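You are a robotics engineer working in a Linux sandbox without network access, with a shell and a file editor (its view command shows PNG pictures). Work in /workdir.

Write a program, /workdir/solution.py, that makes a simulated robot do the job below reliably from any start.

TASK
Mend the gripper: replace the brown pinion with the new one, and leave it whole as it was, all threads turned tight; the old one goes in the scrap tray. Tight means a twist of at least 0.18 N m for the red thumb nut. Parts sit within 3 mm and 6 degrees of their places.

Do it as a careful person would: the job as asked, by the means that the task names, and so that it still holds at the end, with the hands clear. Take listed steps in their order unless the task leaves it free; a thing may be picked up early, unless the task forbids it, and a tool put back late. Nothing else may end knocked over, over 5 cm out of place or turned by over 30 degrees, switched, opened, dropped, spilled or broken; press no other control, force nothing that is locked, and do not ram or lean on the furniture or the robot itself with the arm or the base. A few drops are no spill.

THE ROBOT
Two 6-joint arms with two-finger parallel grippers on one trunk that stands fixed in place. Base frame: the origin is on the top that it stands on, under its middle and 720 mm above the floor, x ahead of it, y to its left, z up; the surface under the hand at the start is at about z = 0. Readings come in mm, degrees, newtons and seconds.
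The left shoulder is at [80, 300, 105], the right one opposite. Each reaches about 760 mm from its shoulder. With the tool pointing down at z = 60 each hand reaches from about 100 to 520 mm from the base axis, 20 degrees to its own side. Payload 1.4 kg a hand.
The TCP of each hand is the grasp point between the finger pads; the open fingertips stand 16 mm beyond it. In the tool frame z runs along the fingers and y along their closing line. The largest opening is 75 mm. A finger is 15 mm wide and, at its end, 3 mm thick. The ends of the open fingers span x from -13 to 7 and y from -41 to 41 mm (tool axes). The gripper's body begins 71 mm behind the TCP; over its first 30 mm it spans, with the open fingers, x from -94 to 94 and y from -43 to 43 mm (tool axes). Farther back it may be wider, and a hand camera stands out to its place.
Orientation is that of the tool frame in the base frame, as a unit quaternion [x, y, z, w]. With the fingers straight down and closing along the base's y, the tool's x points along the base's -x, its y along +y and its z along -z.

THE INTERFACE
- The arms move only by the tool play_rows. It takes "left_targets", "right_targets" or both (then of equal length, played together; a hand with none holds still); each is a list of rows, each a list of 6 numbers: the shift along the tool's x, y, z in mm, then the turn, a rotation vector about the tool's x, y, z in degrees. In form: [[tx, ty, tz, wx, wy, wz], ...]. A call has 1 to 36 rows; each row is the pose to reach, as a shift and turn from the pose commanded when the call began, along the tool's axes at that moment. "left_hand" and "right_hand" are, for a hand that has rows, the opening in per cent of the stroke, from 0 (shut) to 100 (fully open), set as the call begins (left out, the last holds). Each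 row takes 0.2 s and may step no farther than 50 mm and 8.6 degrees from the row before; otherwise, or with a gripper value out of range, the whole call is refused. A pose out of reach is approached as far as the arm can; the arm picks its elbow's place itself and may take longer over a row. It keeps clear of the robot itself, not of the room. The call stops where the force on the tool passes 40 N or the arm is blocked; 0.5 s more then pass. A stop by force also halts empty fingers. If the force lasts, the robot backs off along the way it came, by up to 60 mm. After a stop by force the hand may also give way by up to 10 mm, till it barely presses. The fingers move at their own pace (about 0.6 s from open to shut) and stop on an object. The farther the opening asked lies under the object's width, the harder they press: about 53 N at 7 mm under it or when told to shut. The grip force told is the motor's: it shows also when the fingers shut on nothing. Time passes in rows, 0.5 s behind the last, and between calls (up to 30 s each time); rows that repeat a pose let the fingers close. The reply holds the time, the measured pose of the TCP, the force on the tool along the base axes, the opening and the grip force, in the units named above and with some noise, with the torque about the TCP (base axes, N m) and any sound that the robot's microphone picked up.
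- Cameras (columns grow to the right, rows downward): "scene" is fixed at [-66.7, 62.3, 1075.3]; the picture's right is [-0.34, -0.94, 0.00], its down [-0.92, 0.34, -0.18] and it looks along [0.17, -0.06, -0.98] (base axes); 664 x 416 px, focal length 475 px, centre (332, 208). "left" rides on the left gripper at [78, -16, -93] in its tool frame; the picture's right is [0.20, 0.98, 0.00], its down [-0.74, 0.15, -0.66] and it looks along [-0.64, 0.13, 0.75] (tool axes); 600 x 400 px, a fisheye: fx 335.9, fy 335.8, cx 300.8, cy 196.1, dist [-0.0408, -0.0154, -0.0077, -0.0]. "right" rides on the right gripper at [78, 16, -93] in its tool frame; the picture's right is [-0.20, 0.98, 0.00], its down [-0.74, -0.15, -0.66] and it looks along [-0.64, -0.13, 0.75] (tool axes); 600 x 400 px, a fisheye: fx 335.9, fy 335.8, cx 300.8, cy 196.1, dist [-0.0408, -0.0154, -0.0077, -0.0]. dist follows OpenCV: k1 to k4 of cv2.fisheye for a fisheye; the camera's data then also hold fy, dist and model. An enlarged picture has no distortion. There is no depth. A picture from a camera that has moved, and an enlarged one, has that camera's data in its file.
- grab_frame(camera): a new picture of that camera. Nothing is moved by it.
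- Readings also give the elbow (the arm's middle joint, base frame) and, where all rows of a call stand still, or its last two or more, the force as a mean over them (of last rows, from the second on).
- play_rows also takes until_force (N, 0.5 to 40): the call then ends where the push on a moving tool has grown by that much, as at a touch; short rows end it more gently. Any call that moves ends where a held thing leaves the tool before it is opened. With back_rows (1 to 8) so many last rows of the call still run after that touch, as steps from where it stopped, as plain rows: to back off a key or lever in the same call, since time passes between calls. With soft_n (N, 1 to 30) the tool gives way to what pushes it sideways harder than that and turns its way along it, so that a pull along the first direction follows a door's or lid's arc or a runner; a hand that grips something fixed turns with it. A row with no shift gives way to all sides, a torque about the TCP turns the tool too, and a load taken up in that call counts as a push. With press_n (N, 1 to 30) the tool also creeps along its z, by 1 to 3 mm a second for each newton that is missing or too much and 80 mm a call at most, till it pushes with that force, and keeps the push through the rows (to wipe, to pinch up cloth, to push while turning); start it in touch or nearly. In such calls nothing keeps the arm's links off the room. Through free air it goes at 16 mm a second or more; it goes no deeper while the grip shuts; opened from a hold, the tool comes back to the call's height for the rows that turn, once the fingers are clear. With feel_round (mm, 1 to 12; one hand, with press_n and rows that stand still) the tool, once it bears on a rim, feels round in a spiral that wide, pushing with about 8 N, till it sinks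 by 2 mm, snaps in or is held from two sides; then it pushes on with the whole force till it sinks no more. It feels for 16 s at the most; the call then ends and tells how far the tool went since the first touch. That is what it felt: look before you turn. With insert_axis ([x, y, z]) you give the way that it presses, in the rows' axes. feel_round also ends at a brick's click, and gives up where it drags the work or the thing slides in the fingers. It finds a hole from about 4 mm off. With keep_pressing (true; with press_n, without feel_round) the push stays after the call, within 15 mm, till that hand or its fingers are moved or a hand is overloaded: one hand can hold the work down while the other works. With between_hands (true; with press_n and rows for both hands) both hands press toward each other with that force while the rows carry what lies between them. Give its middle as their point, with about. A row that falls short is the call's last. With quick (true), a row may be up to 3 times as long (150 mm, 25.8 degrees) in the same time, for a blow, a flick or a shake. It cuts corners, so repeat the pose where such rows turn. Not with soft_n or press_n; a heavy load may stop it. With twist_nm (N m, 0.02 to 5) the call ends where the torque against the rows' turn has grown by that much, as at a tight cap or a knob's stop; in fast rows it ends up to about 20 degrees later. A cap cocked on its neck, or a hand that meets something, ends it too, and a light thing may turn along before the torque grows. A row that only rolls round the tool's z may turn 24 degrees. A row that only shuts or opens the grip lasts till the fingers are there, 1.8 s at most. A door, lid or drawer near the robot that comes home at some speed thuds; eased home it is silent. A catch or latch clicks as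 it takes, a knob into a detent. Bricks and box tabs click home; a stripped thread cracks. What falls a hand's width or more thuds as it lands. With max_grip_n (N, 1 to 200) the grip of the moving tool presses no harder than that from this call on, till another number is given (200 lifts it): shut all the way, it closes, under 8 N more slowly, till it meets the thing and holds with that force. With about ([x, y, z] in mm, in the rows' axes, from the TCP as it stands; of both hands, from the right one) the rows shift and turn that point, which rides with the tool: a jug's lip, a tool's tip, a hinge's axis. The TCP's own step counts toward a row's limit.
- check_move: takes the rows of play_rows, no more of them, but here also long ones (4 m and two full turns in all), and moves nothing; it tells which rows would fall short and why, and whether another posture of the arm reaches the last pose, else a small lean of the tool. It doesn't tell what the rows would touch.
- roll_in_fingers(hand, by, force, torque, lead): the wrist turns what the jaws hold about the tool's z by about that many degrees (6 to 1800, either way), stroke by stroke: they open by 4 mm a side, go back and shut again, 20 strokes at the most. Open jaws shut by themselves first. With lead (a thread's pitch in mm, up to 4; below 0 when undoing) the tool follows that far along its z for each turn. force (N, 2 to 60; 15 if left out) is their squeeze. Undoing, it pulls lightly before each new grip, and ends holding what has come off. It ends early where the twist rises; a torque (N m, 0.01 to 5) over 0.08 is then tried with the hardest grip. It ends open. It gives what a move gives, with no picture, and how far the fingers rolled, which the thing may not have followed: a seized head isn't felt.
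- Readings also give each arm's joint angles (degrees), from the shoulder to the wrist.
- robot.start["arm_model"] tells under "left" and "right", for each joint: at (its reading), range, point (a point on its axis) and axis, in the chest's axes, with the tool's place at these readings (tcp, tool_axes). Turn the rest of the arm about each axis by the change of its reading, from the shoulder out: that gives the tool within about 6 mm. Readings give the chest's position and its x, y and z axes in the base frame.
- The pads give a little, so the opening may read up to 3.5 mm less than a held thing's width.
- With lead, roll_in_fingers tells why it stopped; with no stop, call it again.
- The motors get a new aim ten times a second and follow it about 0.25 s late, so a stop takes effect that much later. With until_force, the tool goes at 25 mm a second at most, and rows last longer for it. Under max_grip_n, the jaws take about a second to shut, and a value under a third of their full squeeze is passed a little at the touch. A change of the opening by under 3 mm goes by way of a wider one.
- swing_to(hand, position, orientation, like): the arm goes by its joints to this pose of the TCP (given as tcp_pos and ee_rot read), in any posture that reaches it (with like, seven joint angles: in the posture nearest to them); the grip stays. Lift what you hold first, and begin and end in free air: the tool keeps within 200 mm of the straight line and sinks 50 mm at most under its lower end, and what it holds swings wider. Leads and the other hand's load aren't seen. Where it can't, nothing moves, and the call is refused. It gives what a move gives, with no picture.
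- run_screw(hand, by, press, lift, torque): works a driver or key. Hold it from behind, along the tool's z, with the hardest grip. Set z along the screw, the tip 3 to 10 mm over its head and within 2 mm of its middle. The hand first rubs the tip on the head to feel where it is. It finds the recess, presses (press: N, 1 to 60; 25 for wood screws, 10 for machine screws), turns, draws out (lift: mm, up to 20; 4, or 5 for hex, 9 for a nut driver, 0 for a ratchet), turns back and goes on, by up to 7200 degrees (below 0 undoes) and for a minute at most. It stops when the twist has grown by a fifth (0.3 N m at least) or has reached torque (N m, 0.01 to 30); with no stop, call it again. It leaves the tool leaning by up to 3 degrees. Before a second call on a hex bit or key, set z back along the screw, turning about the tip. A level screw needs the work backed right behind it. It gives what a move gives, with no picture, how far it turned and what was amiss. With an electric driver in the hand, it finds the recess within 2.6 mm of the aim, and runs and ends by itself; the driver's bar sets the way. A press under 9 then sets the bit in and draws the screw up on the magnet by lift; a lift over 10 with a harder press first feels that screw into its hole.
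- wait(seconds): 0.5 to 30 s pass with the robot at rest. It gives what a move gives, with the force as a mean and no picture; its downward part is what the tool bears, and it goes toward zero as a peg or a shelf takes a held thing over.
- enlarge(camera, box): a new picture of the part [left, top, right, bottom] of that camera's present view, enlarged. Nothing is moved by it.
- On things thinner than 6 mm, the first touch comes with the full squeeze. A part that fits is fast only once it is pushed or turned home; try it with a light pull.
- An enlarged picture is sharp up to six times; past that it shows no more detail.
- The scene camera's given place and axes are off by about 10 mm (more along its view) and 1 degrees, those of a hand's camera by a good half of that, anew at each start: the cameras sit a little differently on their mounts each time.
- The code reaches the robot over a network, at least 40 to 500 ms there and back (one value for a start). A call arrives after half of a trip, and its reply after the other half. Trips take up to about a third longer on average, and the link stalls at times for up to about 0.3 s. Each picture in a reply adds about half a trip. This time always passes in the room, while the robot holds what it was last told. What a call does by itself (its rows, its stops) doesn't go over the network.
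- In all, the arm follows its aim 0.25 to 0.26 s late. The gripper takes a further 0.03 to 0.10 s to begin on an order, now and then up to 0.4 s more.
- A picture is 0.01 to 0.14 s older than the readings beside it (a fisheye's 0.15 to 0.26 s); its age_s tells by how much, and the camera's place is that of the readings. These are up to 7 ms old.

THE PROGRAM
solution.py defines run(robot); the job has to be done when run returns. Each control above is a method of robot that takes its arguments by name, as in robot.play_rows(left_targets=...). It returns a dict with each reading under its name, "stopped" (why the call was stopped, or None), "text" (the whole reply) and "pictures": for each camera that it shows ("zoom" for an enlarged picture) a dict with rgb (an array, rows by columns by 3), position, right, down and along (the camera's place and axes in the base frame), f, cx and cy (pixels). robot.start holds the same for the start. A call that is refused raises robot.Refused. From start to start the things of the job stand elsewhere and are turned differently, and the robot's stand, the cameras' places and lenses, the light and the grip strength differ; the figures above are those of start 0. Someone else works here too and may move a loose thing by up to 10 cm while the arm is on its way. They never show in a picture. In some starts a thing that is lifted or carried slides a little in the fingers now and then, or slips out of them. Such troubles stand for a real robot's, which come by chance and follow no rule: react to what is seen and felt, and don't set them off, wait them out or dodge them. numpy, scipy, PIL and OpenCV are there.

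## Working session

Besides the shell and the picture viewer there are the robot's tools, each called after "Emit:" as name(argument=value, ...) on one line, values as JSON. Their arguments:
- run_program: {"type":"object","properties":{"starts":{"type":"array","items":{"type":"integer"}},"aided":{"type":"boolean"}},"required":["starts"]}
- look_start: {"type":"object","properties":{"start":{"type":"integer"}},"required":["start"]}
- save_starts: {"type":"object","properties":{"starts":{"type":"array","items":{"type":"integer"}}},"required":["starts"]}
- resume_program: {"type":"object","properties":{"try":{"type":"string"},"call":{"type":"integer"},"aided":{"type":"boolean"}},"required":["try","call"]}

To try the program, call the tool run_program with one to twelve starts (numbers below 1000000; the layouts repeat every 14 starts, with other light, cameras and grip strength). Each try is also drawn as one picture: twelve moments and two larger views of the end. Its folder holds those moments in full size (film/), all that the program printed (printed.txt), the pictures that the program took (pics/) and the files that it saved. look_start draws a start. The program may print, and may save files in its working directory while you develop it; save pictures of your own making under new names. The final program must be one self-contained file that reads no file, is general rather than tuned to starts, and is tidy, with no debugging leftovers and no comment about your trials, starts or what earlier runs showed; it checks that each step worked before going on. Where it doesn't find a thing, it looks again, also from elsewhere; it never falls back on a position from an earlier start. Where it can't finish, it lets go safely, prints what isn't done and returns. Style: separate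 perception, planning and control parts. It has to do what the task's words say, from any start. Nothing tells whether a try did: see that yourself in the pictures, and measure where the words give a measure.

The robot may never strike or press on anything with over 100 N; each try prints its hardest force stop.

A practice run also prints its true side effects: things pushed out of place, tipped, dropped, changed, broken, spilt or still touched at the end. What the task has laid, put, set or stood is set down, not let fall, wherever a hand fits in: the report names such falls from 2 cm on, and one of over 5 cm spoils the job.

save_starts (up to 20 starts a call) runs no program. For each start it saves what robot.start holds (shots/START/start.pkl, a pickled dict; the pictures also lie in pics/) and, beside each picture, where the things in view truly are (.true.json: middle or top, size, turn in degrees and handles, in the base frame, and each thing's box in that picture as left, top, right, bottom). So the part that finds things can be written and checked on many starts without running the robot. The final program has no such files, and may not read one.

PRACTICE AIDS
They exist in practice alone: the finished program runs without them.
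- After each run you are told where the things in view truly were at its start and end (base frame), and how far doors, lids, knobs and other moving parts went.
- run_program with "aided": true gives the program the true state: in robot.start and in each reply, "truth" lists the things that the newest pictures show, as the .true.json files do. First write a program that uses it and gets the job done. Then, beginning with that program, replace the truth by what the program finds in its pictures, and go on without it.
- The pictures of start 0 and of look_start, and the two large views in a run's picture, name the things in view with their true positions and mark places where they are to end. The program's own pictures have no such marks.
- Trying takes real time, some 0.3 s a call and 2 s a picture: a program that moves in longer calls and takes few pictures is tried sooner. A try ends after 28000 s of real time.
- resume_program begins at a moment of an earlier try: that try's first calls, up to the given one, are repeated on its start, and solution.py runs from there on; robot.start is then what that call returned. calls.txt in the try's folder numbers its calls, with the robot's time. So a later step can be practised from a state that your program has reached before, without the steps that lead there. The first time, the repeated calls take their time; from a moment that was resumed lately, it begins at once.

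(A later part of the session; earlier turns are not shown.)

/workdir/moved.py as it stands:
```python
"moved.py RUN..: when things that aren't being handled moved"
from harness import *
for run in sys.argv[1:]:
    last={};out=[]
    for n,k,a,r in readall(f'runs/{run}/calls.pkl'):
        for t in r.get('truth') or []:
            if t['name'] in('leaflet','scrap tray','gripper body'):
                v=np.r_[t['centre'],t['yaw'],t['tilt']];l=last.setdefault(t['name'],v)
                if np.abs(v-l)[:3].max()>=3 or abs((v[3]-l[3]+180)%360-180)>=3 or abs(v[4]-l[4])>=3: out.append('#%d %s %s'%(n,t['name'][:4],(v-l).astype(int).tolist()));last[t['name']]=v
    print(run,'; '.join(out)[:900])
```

```bash
cd /workdir && for s in 36 37 38 39; do echo "--- $s"; grep -h '!!\|DROP\|found\|Traceback\|#[0-9]* play_rows' runs/026_start$s/log.txt | cut -c1-260; done; python moved.py 026_start36 026_start37 026_start38 026_start39 2>&1 | tail -30
```

```text
--- 36
--- 37
--- 38
   #246 play_rows stopped in row 2 (right hand): the force on the tool passed its limit at 51 N (the readings are from after the stop); the commanded pose is now the measured one ['stops so far: 1, the hardest at 51 N', 'stopped in row 2 (right hand): the forc
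!! setback take out the cover | the arm stopped (stopped in row 2 (right hand): the force on the tool passed its limit at 51 N (the readings are from after the stop); the commanded pose is now the measured one) | body 109,-528,31 y-36 t1; pini 26,-690,5 y-105;
   #247 play_rows None ['stops so far: 1, the hardest at 51 N']
   #248 play_rows None ['stops so far: 1, the hardest at 51 N']
   #249 play_rows None ['stops so far: 1, the hardest at 51 N']
   #250 play_rows None ['stops so far: 1, the hardest at 51 N']
   #251 play_rows None ['stops so far: 1, the hardest at 51 N']
   #253 play_rows None ['stops so far: 1, the hardest at 51 N']
   #254 play_rows None ['stops so far: 1, the hardest at 51 N']
   #255 play_rows None ['stops so far: 1, the hardest at 51 N']
   #257 play_rows None ['stops so far: 1, the hardest at 51 N']
   #258 play_rows None ['stops so far: 1, the hardest at 51 N']
   #259 play_rows None ['stops so far: 1, the hardest at 51 N']
   #260 play_rows None ['stops so far: 1, the hardest at 51 N']
   #261 play_rows None ['stops so far: 1, the hardest at 51 N']
   #263 play_rows None ['stops so far: 1, the hardest at 51 N']
   #264 play_rows None ['stops so far: 1, the hardest at 51 N']
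   #265 play_rows None ['stops so far: 1, the hardest at 51 N']
   #267 play_rows None ['stops so far: 1, the hardest at 51 N']
   #268 play_rows None ['stops so far: 1, the hardest at 51 N']
   #269 play_rows None ['stops so far: 1, the hardest at 51 N']
   #270 play_rows None ['stops so far: 1, the hardest at 51 N']
   #271 play_rows None ['stops so far: 1, the hardest at 51 N']
   #272 play_rows None ['stops so far: 1, the hardest at 51 N']
   #273 play_rows None ["right hand out of reach, approached as far as the arm can: row 1 (row 1: the arm would meet the robot's body; short by 5.0 mm and 2.0 degrees)", 'stops so far: 1, the hardest at 51 N']
!! setback take out the cover | the arm stopped (out of reach) | body 110,-529,31 y-36; pini 26,-690,5 y-105; jaw 105,-529,48 y-26 t74; jaw 113,-545,52 y144; cove -31,-529,9 y-114; nut 29,-595,16 y-76; nut 177,-457,16 y-41; pini 110,-529,33 y-37; tray 282,-97,
   #274 play_rows None ['stops so far: 1, the hardest at 51 N']
   #275 play_rows None ['stops so far: 1, the hardest at 51 N']
   #276 play_rows None ['stops so far: 1, the hardest at 51 N']
   #277 play_rows None ['stops so far: 1, the hardest at 51 N']
   #279 play_rows None ['stops so far: 1, the hardest at 51 N']
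   #280 play_rows None ['stops so far: 1, the hardest at 51 N']
   #281 play_rows None ['stops so far: 1, the hardest at 51 N']
   #283 play_rows None ['stops so far: 1, the hardest at 51 N']
   #284 play_rows None ['stops so far: 1, the hardest at 51 N']
   #285 play_rows None ['stops so far: 1, the hardest at 51 N']
   #286 play_rows None ['stops so far: 1, the hardest at 51 N']
   #287 play_rows None ['stops so far: 1, the hardest at 51 N']
   #289 play_rows None ['stops so far: 1, the hardest at 51 N']
   #290 play_rows None ['stops so far: 1, the hardest at 51 N']
   #291 play_rows None ['stops so far: 1, the hardest at 51 N']
   #293 play_rows None ['stops so far: 1, the hardest at 51 N']
   #294 play_rows None ['stops so far: 1, the hardest at 51 N']
   #295 play_rows None ['stops so far: 1, the hardest at 51 N']
   #296 play_rows None ['stops so far: 1, the hardest at 51 N']
   #297 play_rows None ['stops so far: 1, the hardest at 51 N']
   #298 play_rows None ['stops so far: 1, the hardest at 51 N']
   #299 play_rows None ['stops so far: 1, the hardest at 51 N']
   #300 play_rows None ['stops so far: 1, the hardest at 51 N']
   #301 play_rows None ['stops so far: 1, the hardest at 51 N']
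   #302 play_rows None ['stops so far: 1, the hardest at 51 N']
   #303 play_rows None ['stops so far: 1, the hardest at 51 N']
   #306 play_rows None ['stops so far: 1, the hardest at 51 N']
   #307 play_rows None ['stops so far: 1, the hardest at 51 N']
   #308 play_rows None ['stops so far: 1, the hardest at 51 N']
   #309 play_rows None ['stops so far: 1, the hardest at 51 N']
   #311 play_rows None ['stops so far: 1, the hardest at 51 N']
   #312 play_rows None ['stops so far: 1, the hardest at 51 N']
   #313 play_rows None ['stops so far: 1, the hardest at 51 N']
   #314 play_rows None ['stops so far: 1, the hardest at 51 N']
   #315 play_rows None ['stops so far: 1, the hardest at 51 N']
   #316 play_rows None ['stops so far: 1, the hardest at 51 N']
   #317 play_rows None ['stops so far: 1, the hardest at 51 N']
   #318 play_rows None ['stops so far: 1, the hardest at 51 N']
   #319 play_rows None ['stops so far: 1, the hardest at 51 N']
   #320 play_rows None ['stops so far: 1, the hardest at 51 N']
   #321 play_rows None ['stops so far: 1, the hardest at 51 N']
   #324 play_rows None ['stops so far: 1, the hardest at 51 N']
   #325 play_rows None ['stops so far: 1, the hardest at 51 N']
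   #326 play_rows None ['stops so far: 1, the hardest at 51 N']
   #328 play_rows None ['stops so far: 1, the hardest at 51 N']
   #329 play_rows None ['stops so far: 1, the hardest at 51 N']
   #330 play_rows None ['stops so far: 1, the hardest at 51 N']
   #331 play_rows None ['stops so far: 1, the hardest at 51 N']
   #332 play_rows None ['stops so far: 1, the hardest at 51 N']
   #333 play_rows None ['stops so far: 1, the hardest at 51 N']
   #334 play_rows None ['stops so far: 1, the hardest at 51 N']
   #335 play_rows None ['stops so far: 1, the hardest at 51 N']
   #336 play_rows None ['stops so far: 1, the hardest at 51 N']
   #337 play_rows None ['stops so far: 1, the hardest at 51 N']
   #338 play_rows None ['stops so far: 1, the hardest at 51 N']
   #341 play_rows None ['stops so far: 1, the hardest at 51 N']
   #343 play_rows None ['stops so far: 1, the hardest at 51 N']
   #344 play_rows None ['stops so far: 1, the hardest at 51 N']
   #345 play_rows None ['stops so far: 1, the hardest at 51 N']
   #346 play_rows None ['stops so far: 1, the hardest at 51 N']
   #347 play_rows None ['stops so far: 1, the hardest at 51 N']
   #348 play_rows None ['stops so far: 1, the hardest at 51 N']
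   #349 play_rows None ['stops so far: 1, the hardest at 51 N']
   #350 play_rows None ['stops so far: 1, the hardest at 51 N']
!! setback take out the jaw | the fingers shut to 0 mm on the jaw | body 110,-529,31 y-36; pini 26,-690,5 y-105; jaw 107,-526,48 y-38 t48; jaw 103,-621,24 y135; cove -30,-547,8 y-113; nut 29,-595,16 y-76; nut 177,-457,16 y-41; pini 110,-529,33 y-36; tray 282,-
   #351 play_rows None ['stops so far: 1, the hardest at 51 N']
   #352 play_rows None ['stops so far: 1, the hardest at 51 N']
   #353 play_rows None ['stops so far: 1, the hardest at 51 N']
   #355 play_rows None ['stops so far: 1, the hardest at 51 N']
   #358 play_rows None ['stops so far: 1, the hardest at 51 N']
   found jaw [ 113.73 -527.25   22.37] tilt 47 off seat [ 7.18  9.4  -5.83 46.95  3.49 -4.15] body 110,-529,31 y-36; pini 26,-690,5 y-105; jaw 107,-526,48 y-38 t48; jaw 103,-621,24 y135; cove -30,-547,8 y-113; nut 29,-595,16 y-76; nut 177,-457,16 y-41; pini 11
   #361 play_rows None ['stops so far: 1, the hardest at 51 N']
   #362 play_rows None ['stops so far: 1, the hardest at 51 N']
   #364 play_rows None ['stops so far: 1, the hardest at 51 N']
   #365 play_rows None ['stops so far: 1, the hardest at 51 N']
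   #366 play_rows None ['stops so far: 1, the hardest at 51 N']
   #367 play_rows None ['stops so far: 1, the hardest at 51 N']
   #368 play_rows None ['stops so far: 1, the hardest at 51 N']
   #369 play_rows None ['stops so far: 1, the hardest at 51 N']
   #372 play_rows None ['stops so far: 1, the hardest at 51 N']
   #373 play_rows None ['stops so far: 1, the hardest at 51 N']
   #374 play_rows None ['stops so far: 1, the hardest at 51 N']
   #376 play_rows None ['stops so far: 1, the hardest at 51 N']
   #377 play_rows None ['stops so far: 1, the hardest at 51 N']
   #378 play_rows None ['stops so far: 1, the hardest at 51 N']
   #379 play_rows None ['stops so far: 1, the hardest at 51 N']
   #380 play_rows None ['stops so far: 1, the hardest at 51 N']
   #381 play_rows None ['stops so far: 1, the hardest at 51 N']
   #382 play_rows None ['stops so far: 1, the hardest at 51 N']
   #383 play_rows None ['stops so far: 1, the hardest at 51 N']
   #384 play_rows None ['stops so far: 1, the hardest at 51 N']
   #387 play_rows None ['stops so far: 1, the hardest at 51 N']
   #388 play_rows None ['stops so far: 1, the hardest at 51 N']
   #389 play_rows None ['stops so far: 1, the hardest at 51 N']
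   #391 play_rows None ['stops so far: 1, the hardest at 51 N']
   #392 play_rows None ['stops so far: 1, the hardest at 51 N']
   #393 play_rows None ['stops so far: 1, the hardest at 51 N']
   #394 play_rows None ['stops so far: 1, the hardest at 51 N']
   #395 play_rows None ['stops so far: 1, the hardest at 51 N']
   #396 play_rows None ['stops so far: 1, the hardest at 51 N']
   #399 play_rows None ['stops so far: 1, the hardest at 51 N']
   #400 play_rows None ['stops so far: 1, the hardest at 51 N']
   #401 play_rows None ['stops so far: 1, the hardest at 51 N']
   #402 play_rows None ['stops so far: 1, the hardest at 51 N']
   #403 play_rows None ['stops so far: 1, the hardest at 51 N']
   #406 play_rows None ['stops so far: 1, the hardest at 51 N']
   #407 play_rows None ['stops so far: 1, the hardest at 51 N']
   #408 play_rows None ['stops so far: 1, the hardest at 51 N']
   #409 play_rows None ['stops so far: 1, the hardest at 51 N']
   #410 play_rows None ['stops so far: 1, the hardest at 51 N']
   #411 play_rows None ['stops so far: 1, the hardest at 51 N']
   #412 play_rows None ['stops so far: 1, the hardest at 51 N']
   #413 play_rows None ['stops so far: 1, the hardest at 51 N']
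   #414 play_rows None ['stops so far: 1, the hardest at 51 N']
   #415 play_rows None ['stops so far: 1, the hardest at 51 N']
   #416 play_rows None ['stops so far: 1, the hardest at 51 N']
   #417 play_rows None ['stops so far: 1, the hardest at 51 N']
   #418 play_rows None ['stops so far: 1, the hardest at 51 N']
   #419 play_rows None ['stops so far: 1, the hardest at 51 N']
   #423 play_rows None ['stops so far: 1, the hardest at 51 N']
   #424 play_rows None ['stops so far: 1, the hardest at 51 N']
   #425 play_rows None ['stops so far: 1, the hardest at 51 N']
   #426 play_rows None ['stops so far: 1, the hardest at 51 N']
   #427 play_rows None ['stops so far: 1, the hardest at 51 N']
   #429 play_rows None ['stops so far: 1, the hardest at 51 N']
   #430 play_rows None ['stops so far: 1, the hardest at 51 N']
   #431 play_rows None ['stops so far: 1, the hardest at 51 N']
   #432 play_rows None ['stops so far: 1, the hardest at 51 N']
   #433 play_rows None ['stops so far: 1, the hardest at 51 N']
   #434 play_rows None ['stops so far: 1, the hardest at 51 N']
   #435 play_rows None ['stops so far: 1, the hardest at 51 N']
   #436 play_rows None ['stops so far: 1, the hardest at 51 N']
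   #437 play_rows None ['stops so far: 1, the hardest at 51 N']
   #440 play_rows None ['stops so far: 1, the hardest at 51 N']
   #441 play_rows None ['stops so far: 1, the hardest at 51 N']
   #444 play_rows None ['stops so far: 1, the hardest at 51 N']
   #445 play_rows None ['stops so far: 1, the hardest at 51 N']
   #447 play_rows None ['stops so far: 1, the hardest at 51 N']
   #448 play_rows None ['stops so far: 1, the hardest at 51 N']
   #449 play_rows None ['stops so far: 1, the hardest at 51 N']
   #450 play_rows None ['stops so far: 1, the hardest at 51 N']
   #451 play_rows None ['stops so far: 1, the hardest at 51 N']
   #452 play_rows None ['stops so far: 1, the hardest at 51 N']
   #453 play_rows None ['stops so far: 1, the hardest at 51 N']
   #454 play_rows None ['stops so far: 1, the hardest at 51 N']
   #455 play_rows None ['stops so far: 1, the hardest at 51 N']
   #462 play_rows None ['stops so far: 1, the hardest at 51 N']
   #463 play_rows None ['stops so far: 1, the hardest at 51 N']
   #464 play_rows None ['stops so far: 1, the hardest at 51 N']
   #466 play_rows None ['stops so far: 1, the hardest at 51 N']
   #467 play_rows None ['stops so far: 1, the hardest at 51 N']
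   #468 play_rows None ['stops so far: 1, the hardest at 51 N']
   #469 play_rows None ['stops so far: 1, the hardest at 51 N']
   #470 play_rows None ['stops so far: 1, the hardest at 51 N']
   #471 play_rows None ['stops so far: 1, the hardest at 51 N']
   #474 play_rows None ['stops so far: 1, the hardest at 51 N']
   #475 play_rows None ['stops so far: 1, the hardest at 51 N']
   #476 play_rows None ['stops so far: 1, the hardest at 51 N']
   #478 play_rows None ['stops so far: 1, the hardest at 51 N']
   #479 play_rows None ['stops so far: 1, the hardest at 51 N']
   #480 play_rows None ['stops so far: 1, the hardest at 51 N']
   #481 play_rows None ['stops so far: 1, the hardest at 51 N']
   #482 play_rows None ['stops so far: 1, the hardest at 51 N']
   #483 play_rows None ['stops so far: 1, the hardest at 51 N']
   #484 play_rows None ['stops so far: 1, the hardest at 51 N']
   #485 play_rows None ['stops so far: 1, the hardest at 51 N']
   #486 play_rows None ['stops so far: 1, the hardest at 51 N']
   #487 play_rows None ['stops so far: 1, the hardest at 51 N']
   #491 play_rows None ['stops so far: 1, the hardest at 51 N']
   #492 play_rows None ['stops so far: 1, the hardest at 51 N']
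   #494 play_rows None ['stops so far: 1, the hardest at 51 N']
   #495 play_rows None ['stops so far: 1, the hardest at 51 N']
   #496 play_rows None ['stops so far: 1, the hardest at 51 N']
   #497 play_rows None ['stops so far: 1, the hardest at 51 N']
   #498 play_rows None ['stops so far: 1, the hardest at 51 N']
   #501 play_rows None ['stops so far: 1, the hardest at 51 N']
   #502 play_rows None ['stops so far: 1, the hardest at 51 N']
   #503 play_rows None ['stops so far: 1, the hardest at 51 N']
   #506 play_rows None ['stops so far: 1, the hardest at 51 N']
   #507 play_rows None ['stops so far: 1, the hardest at 51 N']
   #509 play_rows None ['stops so far: 1, the hardest at 51 N']
   #510 play_rows None ['stops so far: 1, the hardest at 51 N']
   #511 play_rows None ['stops so far: 1, the hardest at 51 N']
   #512 play_rows None ['stops so far: 1, the hardest at 51 N']
   #513 play_rows None ['stops so far: 1, the hardest at 51 N']
   #514 play_rows None ['stops so far: 1, the hardest at 51 N']
   #515 play_rows None ['stops so far: 1, the hardest at 51 N']
   #517 play_rows None ['stops so far: 1, the hardest at 51 N']
   #518 play_rows None ['stops so far: 1, the hardest at 51 N']
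   #519 play_rows None ['stops so far: 1, the hardest at 51 N']
< truncated lines 221-737 >
...1, the hardest at 40 N']
   #533 play_rows None ['stops so far: 1, the hardest at 40 N']
   #534 play_rows None ['stops so far: 1, the hardest at 40 N']
   #535 play_rows None ['stops so far: 1, the hardest at 40 N']
   #536 play_rows None ['stops so far: 1, the hardest at 40 N']
   #537 play_rows None ['stops so far: 1, the hardest at 40 N']
   #541 play_rows None ['stops so far: 1, the hardest at 40 N']
   #543 play_rows None ['stops so far: 1, the hardest at 40 N']
   #544 play_rows None ['stops so far: 1, the hardest at 40 N']
   #545 play_rows None ['stops so far: 1, the hardest at 40 N']
   #546 play_rows None ['stops so far: 1, the hardest at 40 N']
   #547 play_rows None ['stops so far: 1, the hardest at 40 N']
   #551 play_rows None ['stops so far: 1, the hardest at 40 N']
   #552 play_rows None ['stops so far: 1, the hardest at 40 N']
   #555 play_rows None ['stops so far: 1, the hardest at 40 N']
   #556 play_rows None ['stops so far: 1, the hardest at 40 N']
   #557 play_rows None ['stops so far: 1, the hardest at 40 N']
   #559 play_rows None ['stops so far: 1, the hardest at 40 N']
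   #560 play_rows None ['stops so far: 1, the hardest at 40 N']
   #561 play_rows None ['stops so far: 1, the hardest at 40 N']
   #562 play_rows None ['stops so far: 1, the hardest at 40 N']
   #563 play_rows None ['stops so far: 1, the hardest at 40 N']
   #564 play_rows None ['stops so far: 1, the hardest at 40 N']
   #565 play_rows None ['stops so far: 1, the hardest at 40 N']
   #566 play_rows None ['stops so far: 1, the hardest at 40 N']
   #567 play_rows None ['stops so far: 1, the hardest at 40 N']
   #569 play_rows None ['stops so far: 1, the hardest at 40 N']
   #570 play_rows None ['stops so far: 1, the hardest at 40 N']
   #571 play_rows None ['stops so far: 1, the hardest at 40 N']
   #572 play_rows None ['stops so far: 1, the hardest at 40 N']
   #573 play_rows None ['stops so far: 1, the hardest at 40 N']
   #574 play_rows None ['stops so far: 1, the hardest at 40 N']
   #575 play_rows None ['stops so far: 1, the hardest at 40 N']
   #576 play_rows None ['stops so far: 1, the hardest at 40 N']
   #581 play_rows None ['stops so far: 1, the hardest at 40 N']
   #582 play_rows None ['stops so far: 1, the hardest at 40 N']
   #583 play_rows None ['stops so far: 1, the hardest at 40 N']
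   #584 play_rows None ['stops so far: 1, the hardest at 40 N']
   #585 play_rows None ['stops so far: 1, the hardest at 40 N']
   #586 play_rows None ['stops so far: 1, the hardest at 40 N']
   #587 play_rows None ['stops so far: 1, the hardest at 40 N']
   #588 play_rows None ['stops so far: 1, the hardest at 40 N']
   #589 play_rows None ['stops so far: 1, the hardest at 40 N']
   #590 play_rows None ['stops so far: 1, the hardest at 40 N']
   #591 play_rows None ['stops so far: 1, the hardest at 40 N']
   #592 play_rows None ['stops so far: 1, the hardest at 40 N']
   #594 play_rows None ['stops so far: 1, the hardest at 40 N']
   #595 play_rows None ['stops so far: 1, the hardest at 40 N']
   #596 play_rows None ['stops so far: 1, the hardest at 40 N']
   #597 play_rows None ['stops so far: 1, the hardest at 40 N']
   #598 play_rows None ['stops so far: 1, the hardest at 40 N']
   #599 play_rows None ['stops so far: 1, the hardest at 40 N']
   #600 play_rows None ['stops so far: 1, the hardest at 40 N']
   #601 play_rows None ['stops so far: 1, the hardest at 40 N']
   #602 play_rows None ['stops so far: 1, the hardest at 40 N']
   #603 play_rows None ['stops so far: 1, the hardest at 40 N']
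   #604 play_rows None ['stops so far: 1, the hardest at 40 N']
   #605 play_rows None ['stops so far: 1, the hardest at 40 N']
   #606 play_rows None ['stops so far: 1, the hardest at 40 N']
   #607 play_rows None ['stops so far: 1, the hardest at 40 N']
   #608 play_rows None ['stops so far: 1, the hardest at 40 N']
   #610 play_rows None ['stops so far: 1, the hardest at 40 N']
   #611 play_rows None ['stops so far: 1, the hardest at 40 N']
   #612 play_rows None ['stops so far: 1, the hardest at 40 N']
   #613 play_rows None ['stops so far: 1, the hardest at 40 N']
   #614 play_rows None ['stops so far: 1, the hardest at 40 N']
   #615 play_rows None ['stops so far: 1, the hardest at 40 N']
   #616 play_rows None ['stops so far: 1, the hardest at 40 N']
   #617 play_rows None ['stops so far: 1, the hardest at 40 N']
   #618 play_rows None ['stops so far: 1, the hardest at 40 N']
   #619 play_rows None ['stops so far: 1, the hardest at 40 N']
   #620 play_rows None ['stops so far: 1, the hardest at 40 N']
   #621 play_rows None ['stops so far: 1, the hardest at 40 N']
   #623 play_rows None ['stops so far: 1, the hardest at 40 N']
   #624 play_rows None ['stops so far: 1, the hardest at 40 N']
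   #625 play_rows None ['stops so far: 1, the hardest at 40 N']
   #626 play_rows None ['stops so far: 1, the hardest at 40 N']
   #627 play_rows None ['stops so far: 1, the hardest at 40 N']
   #628 play_rows None ['stops so far: 1, the hardest at 40 N']
   #629 play_rows None ['stops so far: 1, the hardest at 40 N']
   #630 play_rows None ['stops so far: 1, the hardest at 40 N']
   #631 play_rows None ['stops so far: 1, the hardest at 40 N']
   #632 play_rows None ['stops so far: 1, the hardest at 40 N']
   #633 play_rows None ['stops so far: 1, the hardest at 40 N']
   #634 play_rows None ['stops so far: 1, the hardest at 40 N']
   #635 play_rows None ['stops so far: 1, the hardest at 40 N']
   #636 play_rows None ['stops so far: 1, the hardest at 40 N']
   #637 play_rows None ['stops so far: 1, the hardest at 40 N']
   #638 play_rows None ['stops so far: 1, the hardest at 40 N']
   #639 play_rows None ['stops so far: 1, the hardest at 40 N']
   #640 play_rows None ['stops so far: 1, the hardest at 40 N']
   #641 play_rows None ['stops so far: 1, the hardest at 40 N']
   #642 play_rows None ['stops so far: 1, the hardest at 40 N']
   #643 play_rows None ['stops so far: 1, the hardest at 40 N']
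   #645 play_rows None ['stops so far: 1, the hardest at 40 N']
   #646 play_rows None ['stops so far: 1, the hardest at 40 N']
   #647 play_rows None ['stops so far: 1, the hardest at 40 N']
   #648 play_rows None ['stops so far: 1, the hardest at 40 N']
   #649 play_rows None ['stops so far: 1, the hardest at 40 N']
   #650 play_rows None ['stops so far: 1, the hardest at 40 N']
   #651 play_rows None ['stops so far: 1, the hardest at 40 N']
   #652 play_rows None ['stops so far: 1, the hardest at 40 N']
   #653 play_rows None ['stops so far: 1, the hardest at 40 N']
   #654 play_rows None ['stops so far: 1, the hardest at 40 N']
   #655 play_rows None ['stops so far: 1, the hardest at 40 N']
   #656 play_rows None ['stops so far: 1, the hardest at 40 N']
   #657 play_rows None ['stops so far: 1, the hardest at 40 N']
   #658 play_rows None ['stops so far: 1, the hardest at 40 N']
   #659 play_rows None ['stops so far: 1, the hardest at 40 N']
   #660 play_rows None ['stops so far: 1, the hardest at 40 N']
   #661 play_rows None ['stops so far: 1, the hardest at 40 N']
   #662 play_rows None ['stops so far: 1, the hardest at 40 N']
   #663 play_rows None ['stops so far: 1, the hardest at 40 N']
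   #664 play_rows None ['stops so far: 1, the hardest at 40 N']
   #665 play_rows None ['stops so far: 1, the hardest at 40 N']
   #666 play_rows None ['stops so far: 1, the hardest at 40 N']
   #667 play_rows None ['stops so far: 1, the hardest at 40 N']
   #668 play_rows None ['stops so far: 1, the hardest at 40 N']
   #669 play_rows None ['stops so far: 1, the hardest at 40 N']
   #670 play_rows None ['stops so far: 1, the hardest at 40 N']
   #671 play_rows None ['stops so far: 1, the hardest at 40 N']
   #673 play_rows None ['stops so far: 1, the hardest at 40 N']
   #678 play_rows None ['stops so far: 1, the hardest at 40 N']
   #679 play_rows None ['stops so far: 1, the hardest at 40 N']
   #681 play_rows None ['stops so far: 1, the hardest at 40 N']
   #682 play_rows None ['stops so far: 1, the hardest at 40 N']
   #683 play_rows None ['stops so far: 1, the hardest at 40 N']
   #684 play_rows None ['stops so far: 1, the hardest at 40 N']
   #685 play_rows None ['stops so far: 1, the hardest at 40 N']
   #689 play_rows None ['stops so far: 1, the hardest at 40 N']
   #690 play_rows None ['stops so far: 1, the hardest at 40 N']
   #693 play_rows None ['stops so far: 1, the hardest at 40 N']
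   #694 play_rows None ['stops so far: 1, the hardest at 40 N']
   #695 play_rows None ['stops so far: 1, the hardest at 40 N']
   #697 play_rows None ['stops so far: 1, the hardest at 40 N']
   #698 play_rows None ['stops so far: 1, the hardest at 40 N']
   #699 play_rows None ['stops so far: 1, the hardest at 40 N']
   #700 play_rows None ['stops so far: 1, the hardest at 40 N']
   #701 play_rows None ['stops so far: 1, the hardest at 40 N']
   #702 play_rows None ['stops so far: 1, the hardest at 40 N']
   #703 play_rows None ['stops so far: 1, the hardest at 40 N']
   #704 play_rows None ['stops so far: 1, the hardest at 40 N']
   #705 play_rows None ['stops so far: 1, the hardest at 40 N']
   #706 play_rows None ['stops so far: 1, the hardest at 40 N']
   #708 play_rows None ['stops so far: 1, the hardest at 40 N']
   #709 play_rows None ['stops so far: 1, the hardest at 40 N']
   #710 play_rows None ['stops so far: 1, the hardest at 40 N']
   #711 play_rows None ['stops so far: 1, the hardest at 40 N']
   #712 play_rows None ['stops so far: 1, the hardest at 40 N']
   #713 play_rows None ['stops so far: 1, the hardest at 40 N']
   #714 play_rows None ['stops so far: 1, the hardest at 40 N']
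   #719 play_rows None ['stops so far: 1, the hardest at 40 N']
   #720 play_rows None ['stops so far: 1, the hardest at 40 N']
   #721 play_rows None ['stops so far: 1, the hardest at 40 N']
   #722 play_rows None ['stops so far: 1, the hardest at 40 N']
   #723 play_rows None ['stops so far: 1, the hardest at 40 N']
   #724 play_rows None ['stops so far: 1, the hardest at 40 N']
   #725 play_rows None ['stops so far: 1, the hardest at 40 N']
   #726 play_rows None ['stops so far: 1, the hardest at 40 N']
   #727 play_rows None ['stops so far: 1, the hardest at 40 N']
   #728 play_rows None ['stops so far: 1, the hardest at 40 N']
   #730 play_rows None ['stops so far: 1, the hardest at 40 N']
   #731 play_rows None ['stops so far: 1, the hardest at 40 N']
   #732 play_rows None ['stops so far: 1, the hardest at 40 N']
   #733 play_rows None ['stops so far: 1, the hardest at 40 N']
   #734 play_rows None ['stops so far: 1, the hardest at 40 N']
   #735 play_rows None ['stops so far: 1, the hardest at 40 N']
   #736 play_rows None ['stops so far: 1, the hardest at 40 N']
   #737 play_rows None ['stops so far: 1, the hardest at 40 N']
   #738 play_rows None ['stops so far: 1, the hardest at 40 N']
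   #739 play_rows None ['stops so far: 1, the hardest at 40 N']
   #740 play_rows None ['stops so far: 1, the hardest at 40 N']
   #741 play_rows None ['stops so far: 1, the hardest at 40 N']
   #742 play_rows None ['stops so far: 1, the hardest at 40 N']
   #744 play_rows None ['stops so far: 1, the hardest at 40 N']
   #745 play_rows None ['stops so far: 1, the hardest at 40 N']
   #746 play_rows None ['stops so far: 1, the hardest at 40 N']
   #747 play_rows None ['stops so far: 1, the hardest at 40 N']
   #748 play_rows None ['stops so far: 1, the hardest at 40 N']
   #749 play_rows None ['stops so far: 1, the hardest at 40 N']
   #750 play_rows None ['stops so far: 1, the hardest at 40 N']
   #751 play_rows None ['stops so far: 1, the hardest at 40 N']
   #752 play_rows None ['stops so far: 1, the hardest at 40 N']
   #753 play_rows None ['stops so far: 1, the hardest at 40 N']
   #754 play_rows None ['stops so far: 1, the hardest at 40 N']
   #755 play_rows None ['stops so far: 1, the hardest at 40 N']
   #756 play_rows None ['stops so far: 1, the hardest at 40 N']
   #758 play_rows None ['stops so far: 1, the hardest at 40 N']
   #759 play_rows None ['stops so far: 1, the hardest at 40 N']
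   #760 play_rows None ['stops so far: 1, the hardest at 40 N']
   #761 play_rows None ['stops so far: 1, the hardest at 40 N']
   #762 play_rows None ['stops so far: 1, the hardest at 40 N']
   #763 play_rows None ['stops so far: 1, the hardest at 40 N']
   #764 play_rows None ['stops so far: 1, the hardest at 40 N']
   #765 play_rows None ['stops so far: 1, the hardest at 40 N']
   #766 play_rows None ['stops so far: 1, the hardest at 40 N']
   #767 play_rows None ['stops so far: 1, the hardest at 40 N']
   #768 play_rows None ['stops so far: 1, the hardest at 40 N']
   #769 play_rows None ['stops so far: 1, the hardest at 40 N']
   #770 play_rows None ['stops so far: 1, the hardest at 40 N']
   #771 play_rows None ['stops so far: 1, the hardest at 40 N']
   #772 play_rows None ['stops so far: 1, the hardest at 40 N']
   #773 play_rows None ['stops so far: 1, the hardest at 40 N']
   #774 play_rows None ['stops so far: 1, the hardest at 40 N']
   #775 play_rows None ['stops so far: 1, the hardest at 40 N']
   #776 play_rows None ['stops so far: 1, the hardest at 40 N']
   #777 play_rows None ['stops so far: 1, the hardest at 40 N']
   #778 play_rows None ['stops so far: 1, the hardest at 40 N']
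   #780 play_rows None ['stops so far: 1, the hardest at 40 N']
   #781 play_rows None ['stops so far: 1, the hardest at 40 N']
   #782 play_rows None ['stops so far: 1, the hardest at 40 N']
   #783 play_rows None ['stops so far: 1, the hardest at 40 N']
   #784 play_rows None ['stops so far: 1, the hardest at 40 N']
   #785 play_rows None ['stops so far: 1, the hardest at 40 N']
   #786 play_rows None ['stops so far: 1, the hardest at 40 N']
   #787 play_rows None ['stops so far: 1, the hardest at 40 N']
   #788 play_rows None ['stops so far: 1, the hardest at 40 N']
   #789 play_rows None ['stops so far: 1, the hardest at 40 N']
   #790 play_rows None ['stops so far: 1, the hardest at 40 N']
   #791 play_rows None ['stops so far: 1, the hardest at 40 N']
   #792 play_rows None ['stops so far: 1, the hardest at 40 N']
   #793 play_rows None ['stops so far: 1, the hardest at 40 N']
   #794 play_rows None ['stops so far: 1, the hardest at 40 N']
   #795 play_rows None ['stops so far: 1, the hardest at 40 N']
   #796 play_rows None ['stops so far: 1, the hardest at 40 N']
   #797 play_rows None ['stops so far: 1, the hardest at 40 N']
   #798 play_rows None ['stops so far: 1, the hardest at 40 N']
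   #799 play_rows None ['stops so far: 1, the hardest at 40 N']
   #800 play_rows None ['stops so far: 1, the hardest at 40 N']
   #801 play_rows None ['stops so far: 1, the hardest at 40 N']
   #803 play_rows None ['stops so far: 1, the hardest at 40 N']
   #806 play_rows None ['stops so far: 1, the hardest at 40 N']
026_start36 #600 grip [3, -1, 0, -3, 0]
026_start37 
026_start38 #733 grip [2, 3, 0, -3, 0]
026_start39 #111 grip [0, 2, 0, 3, 0]; #255 leaf [7, 1, 0, -1, 0]; #719 grip [-4, 1, 0, 0, 0]
```

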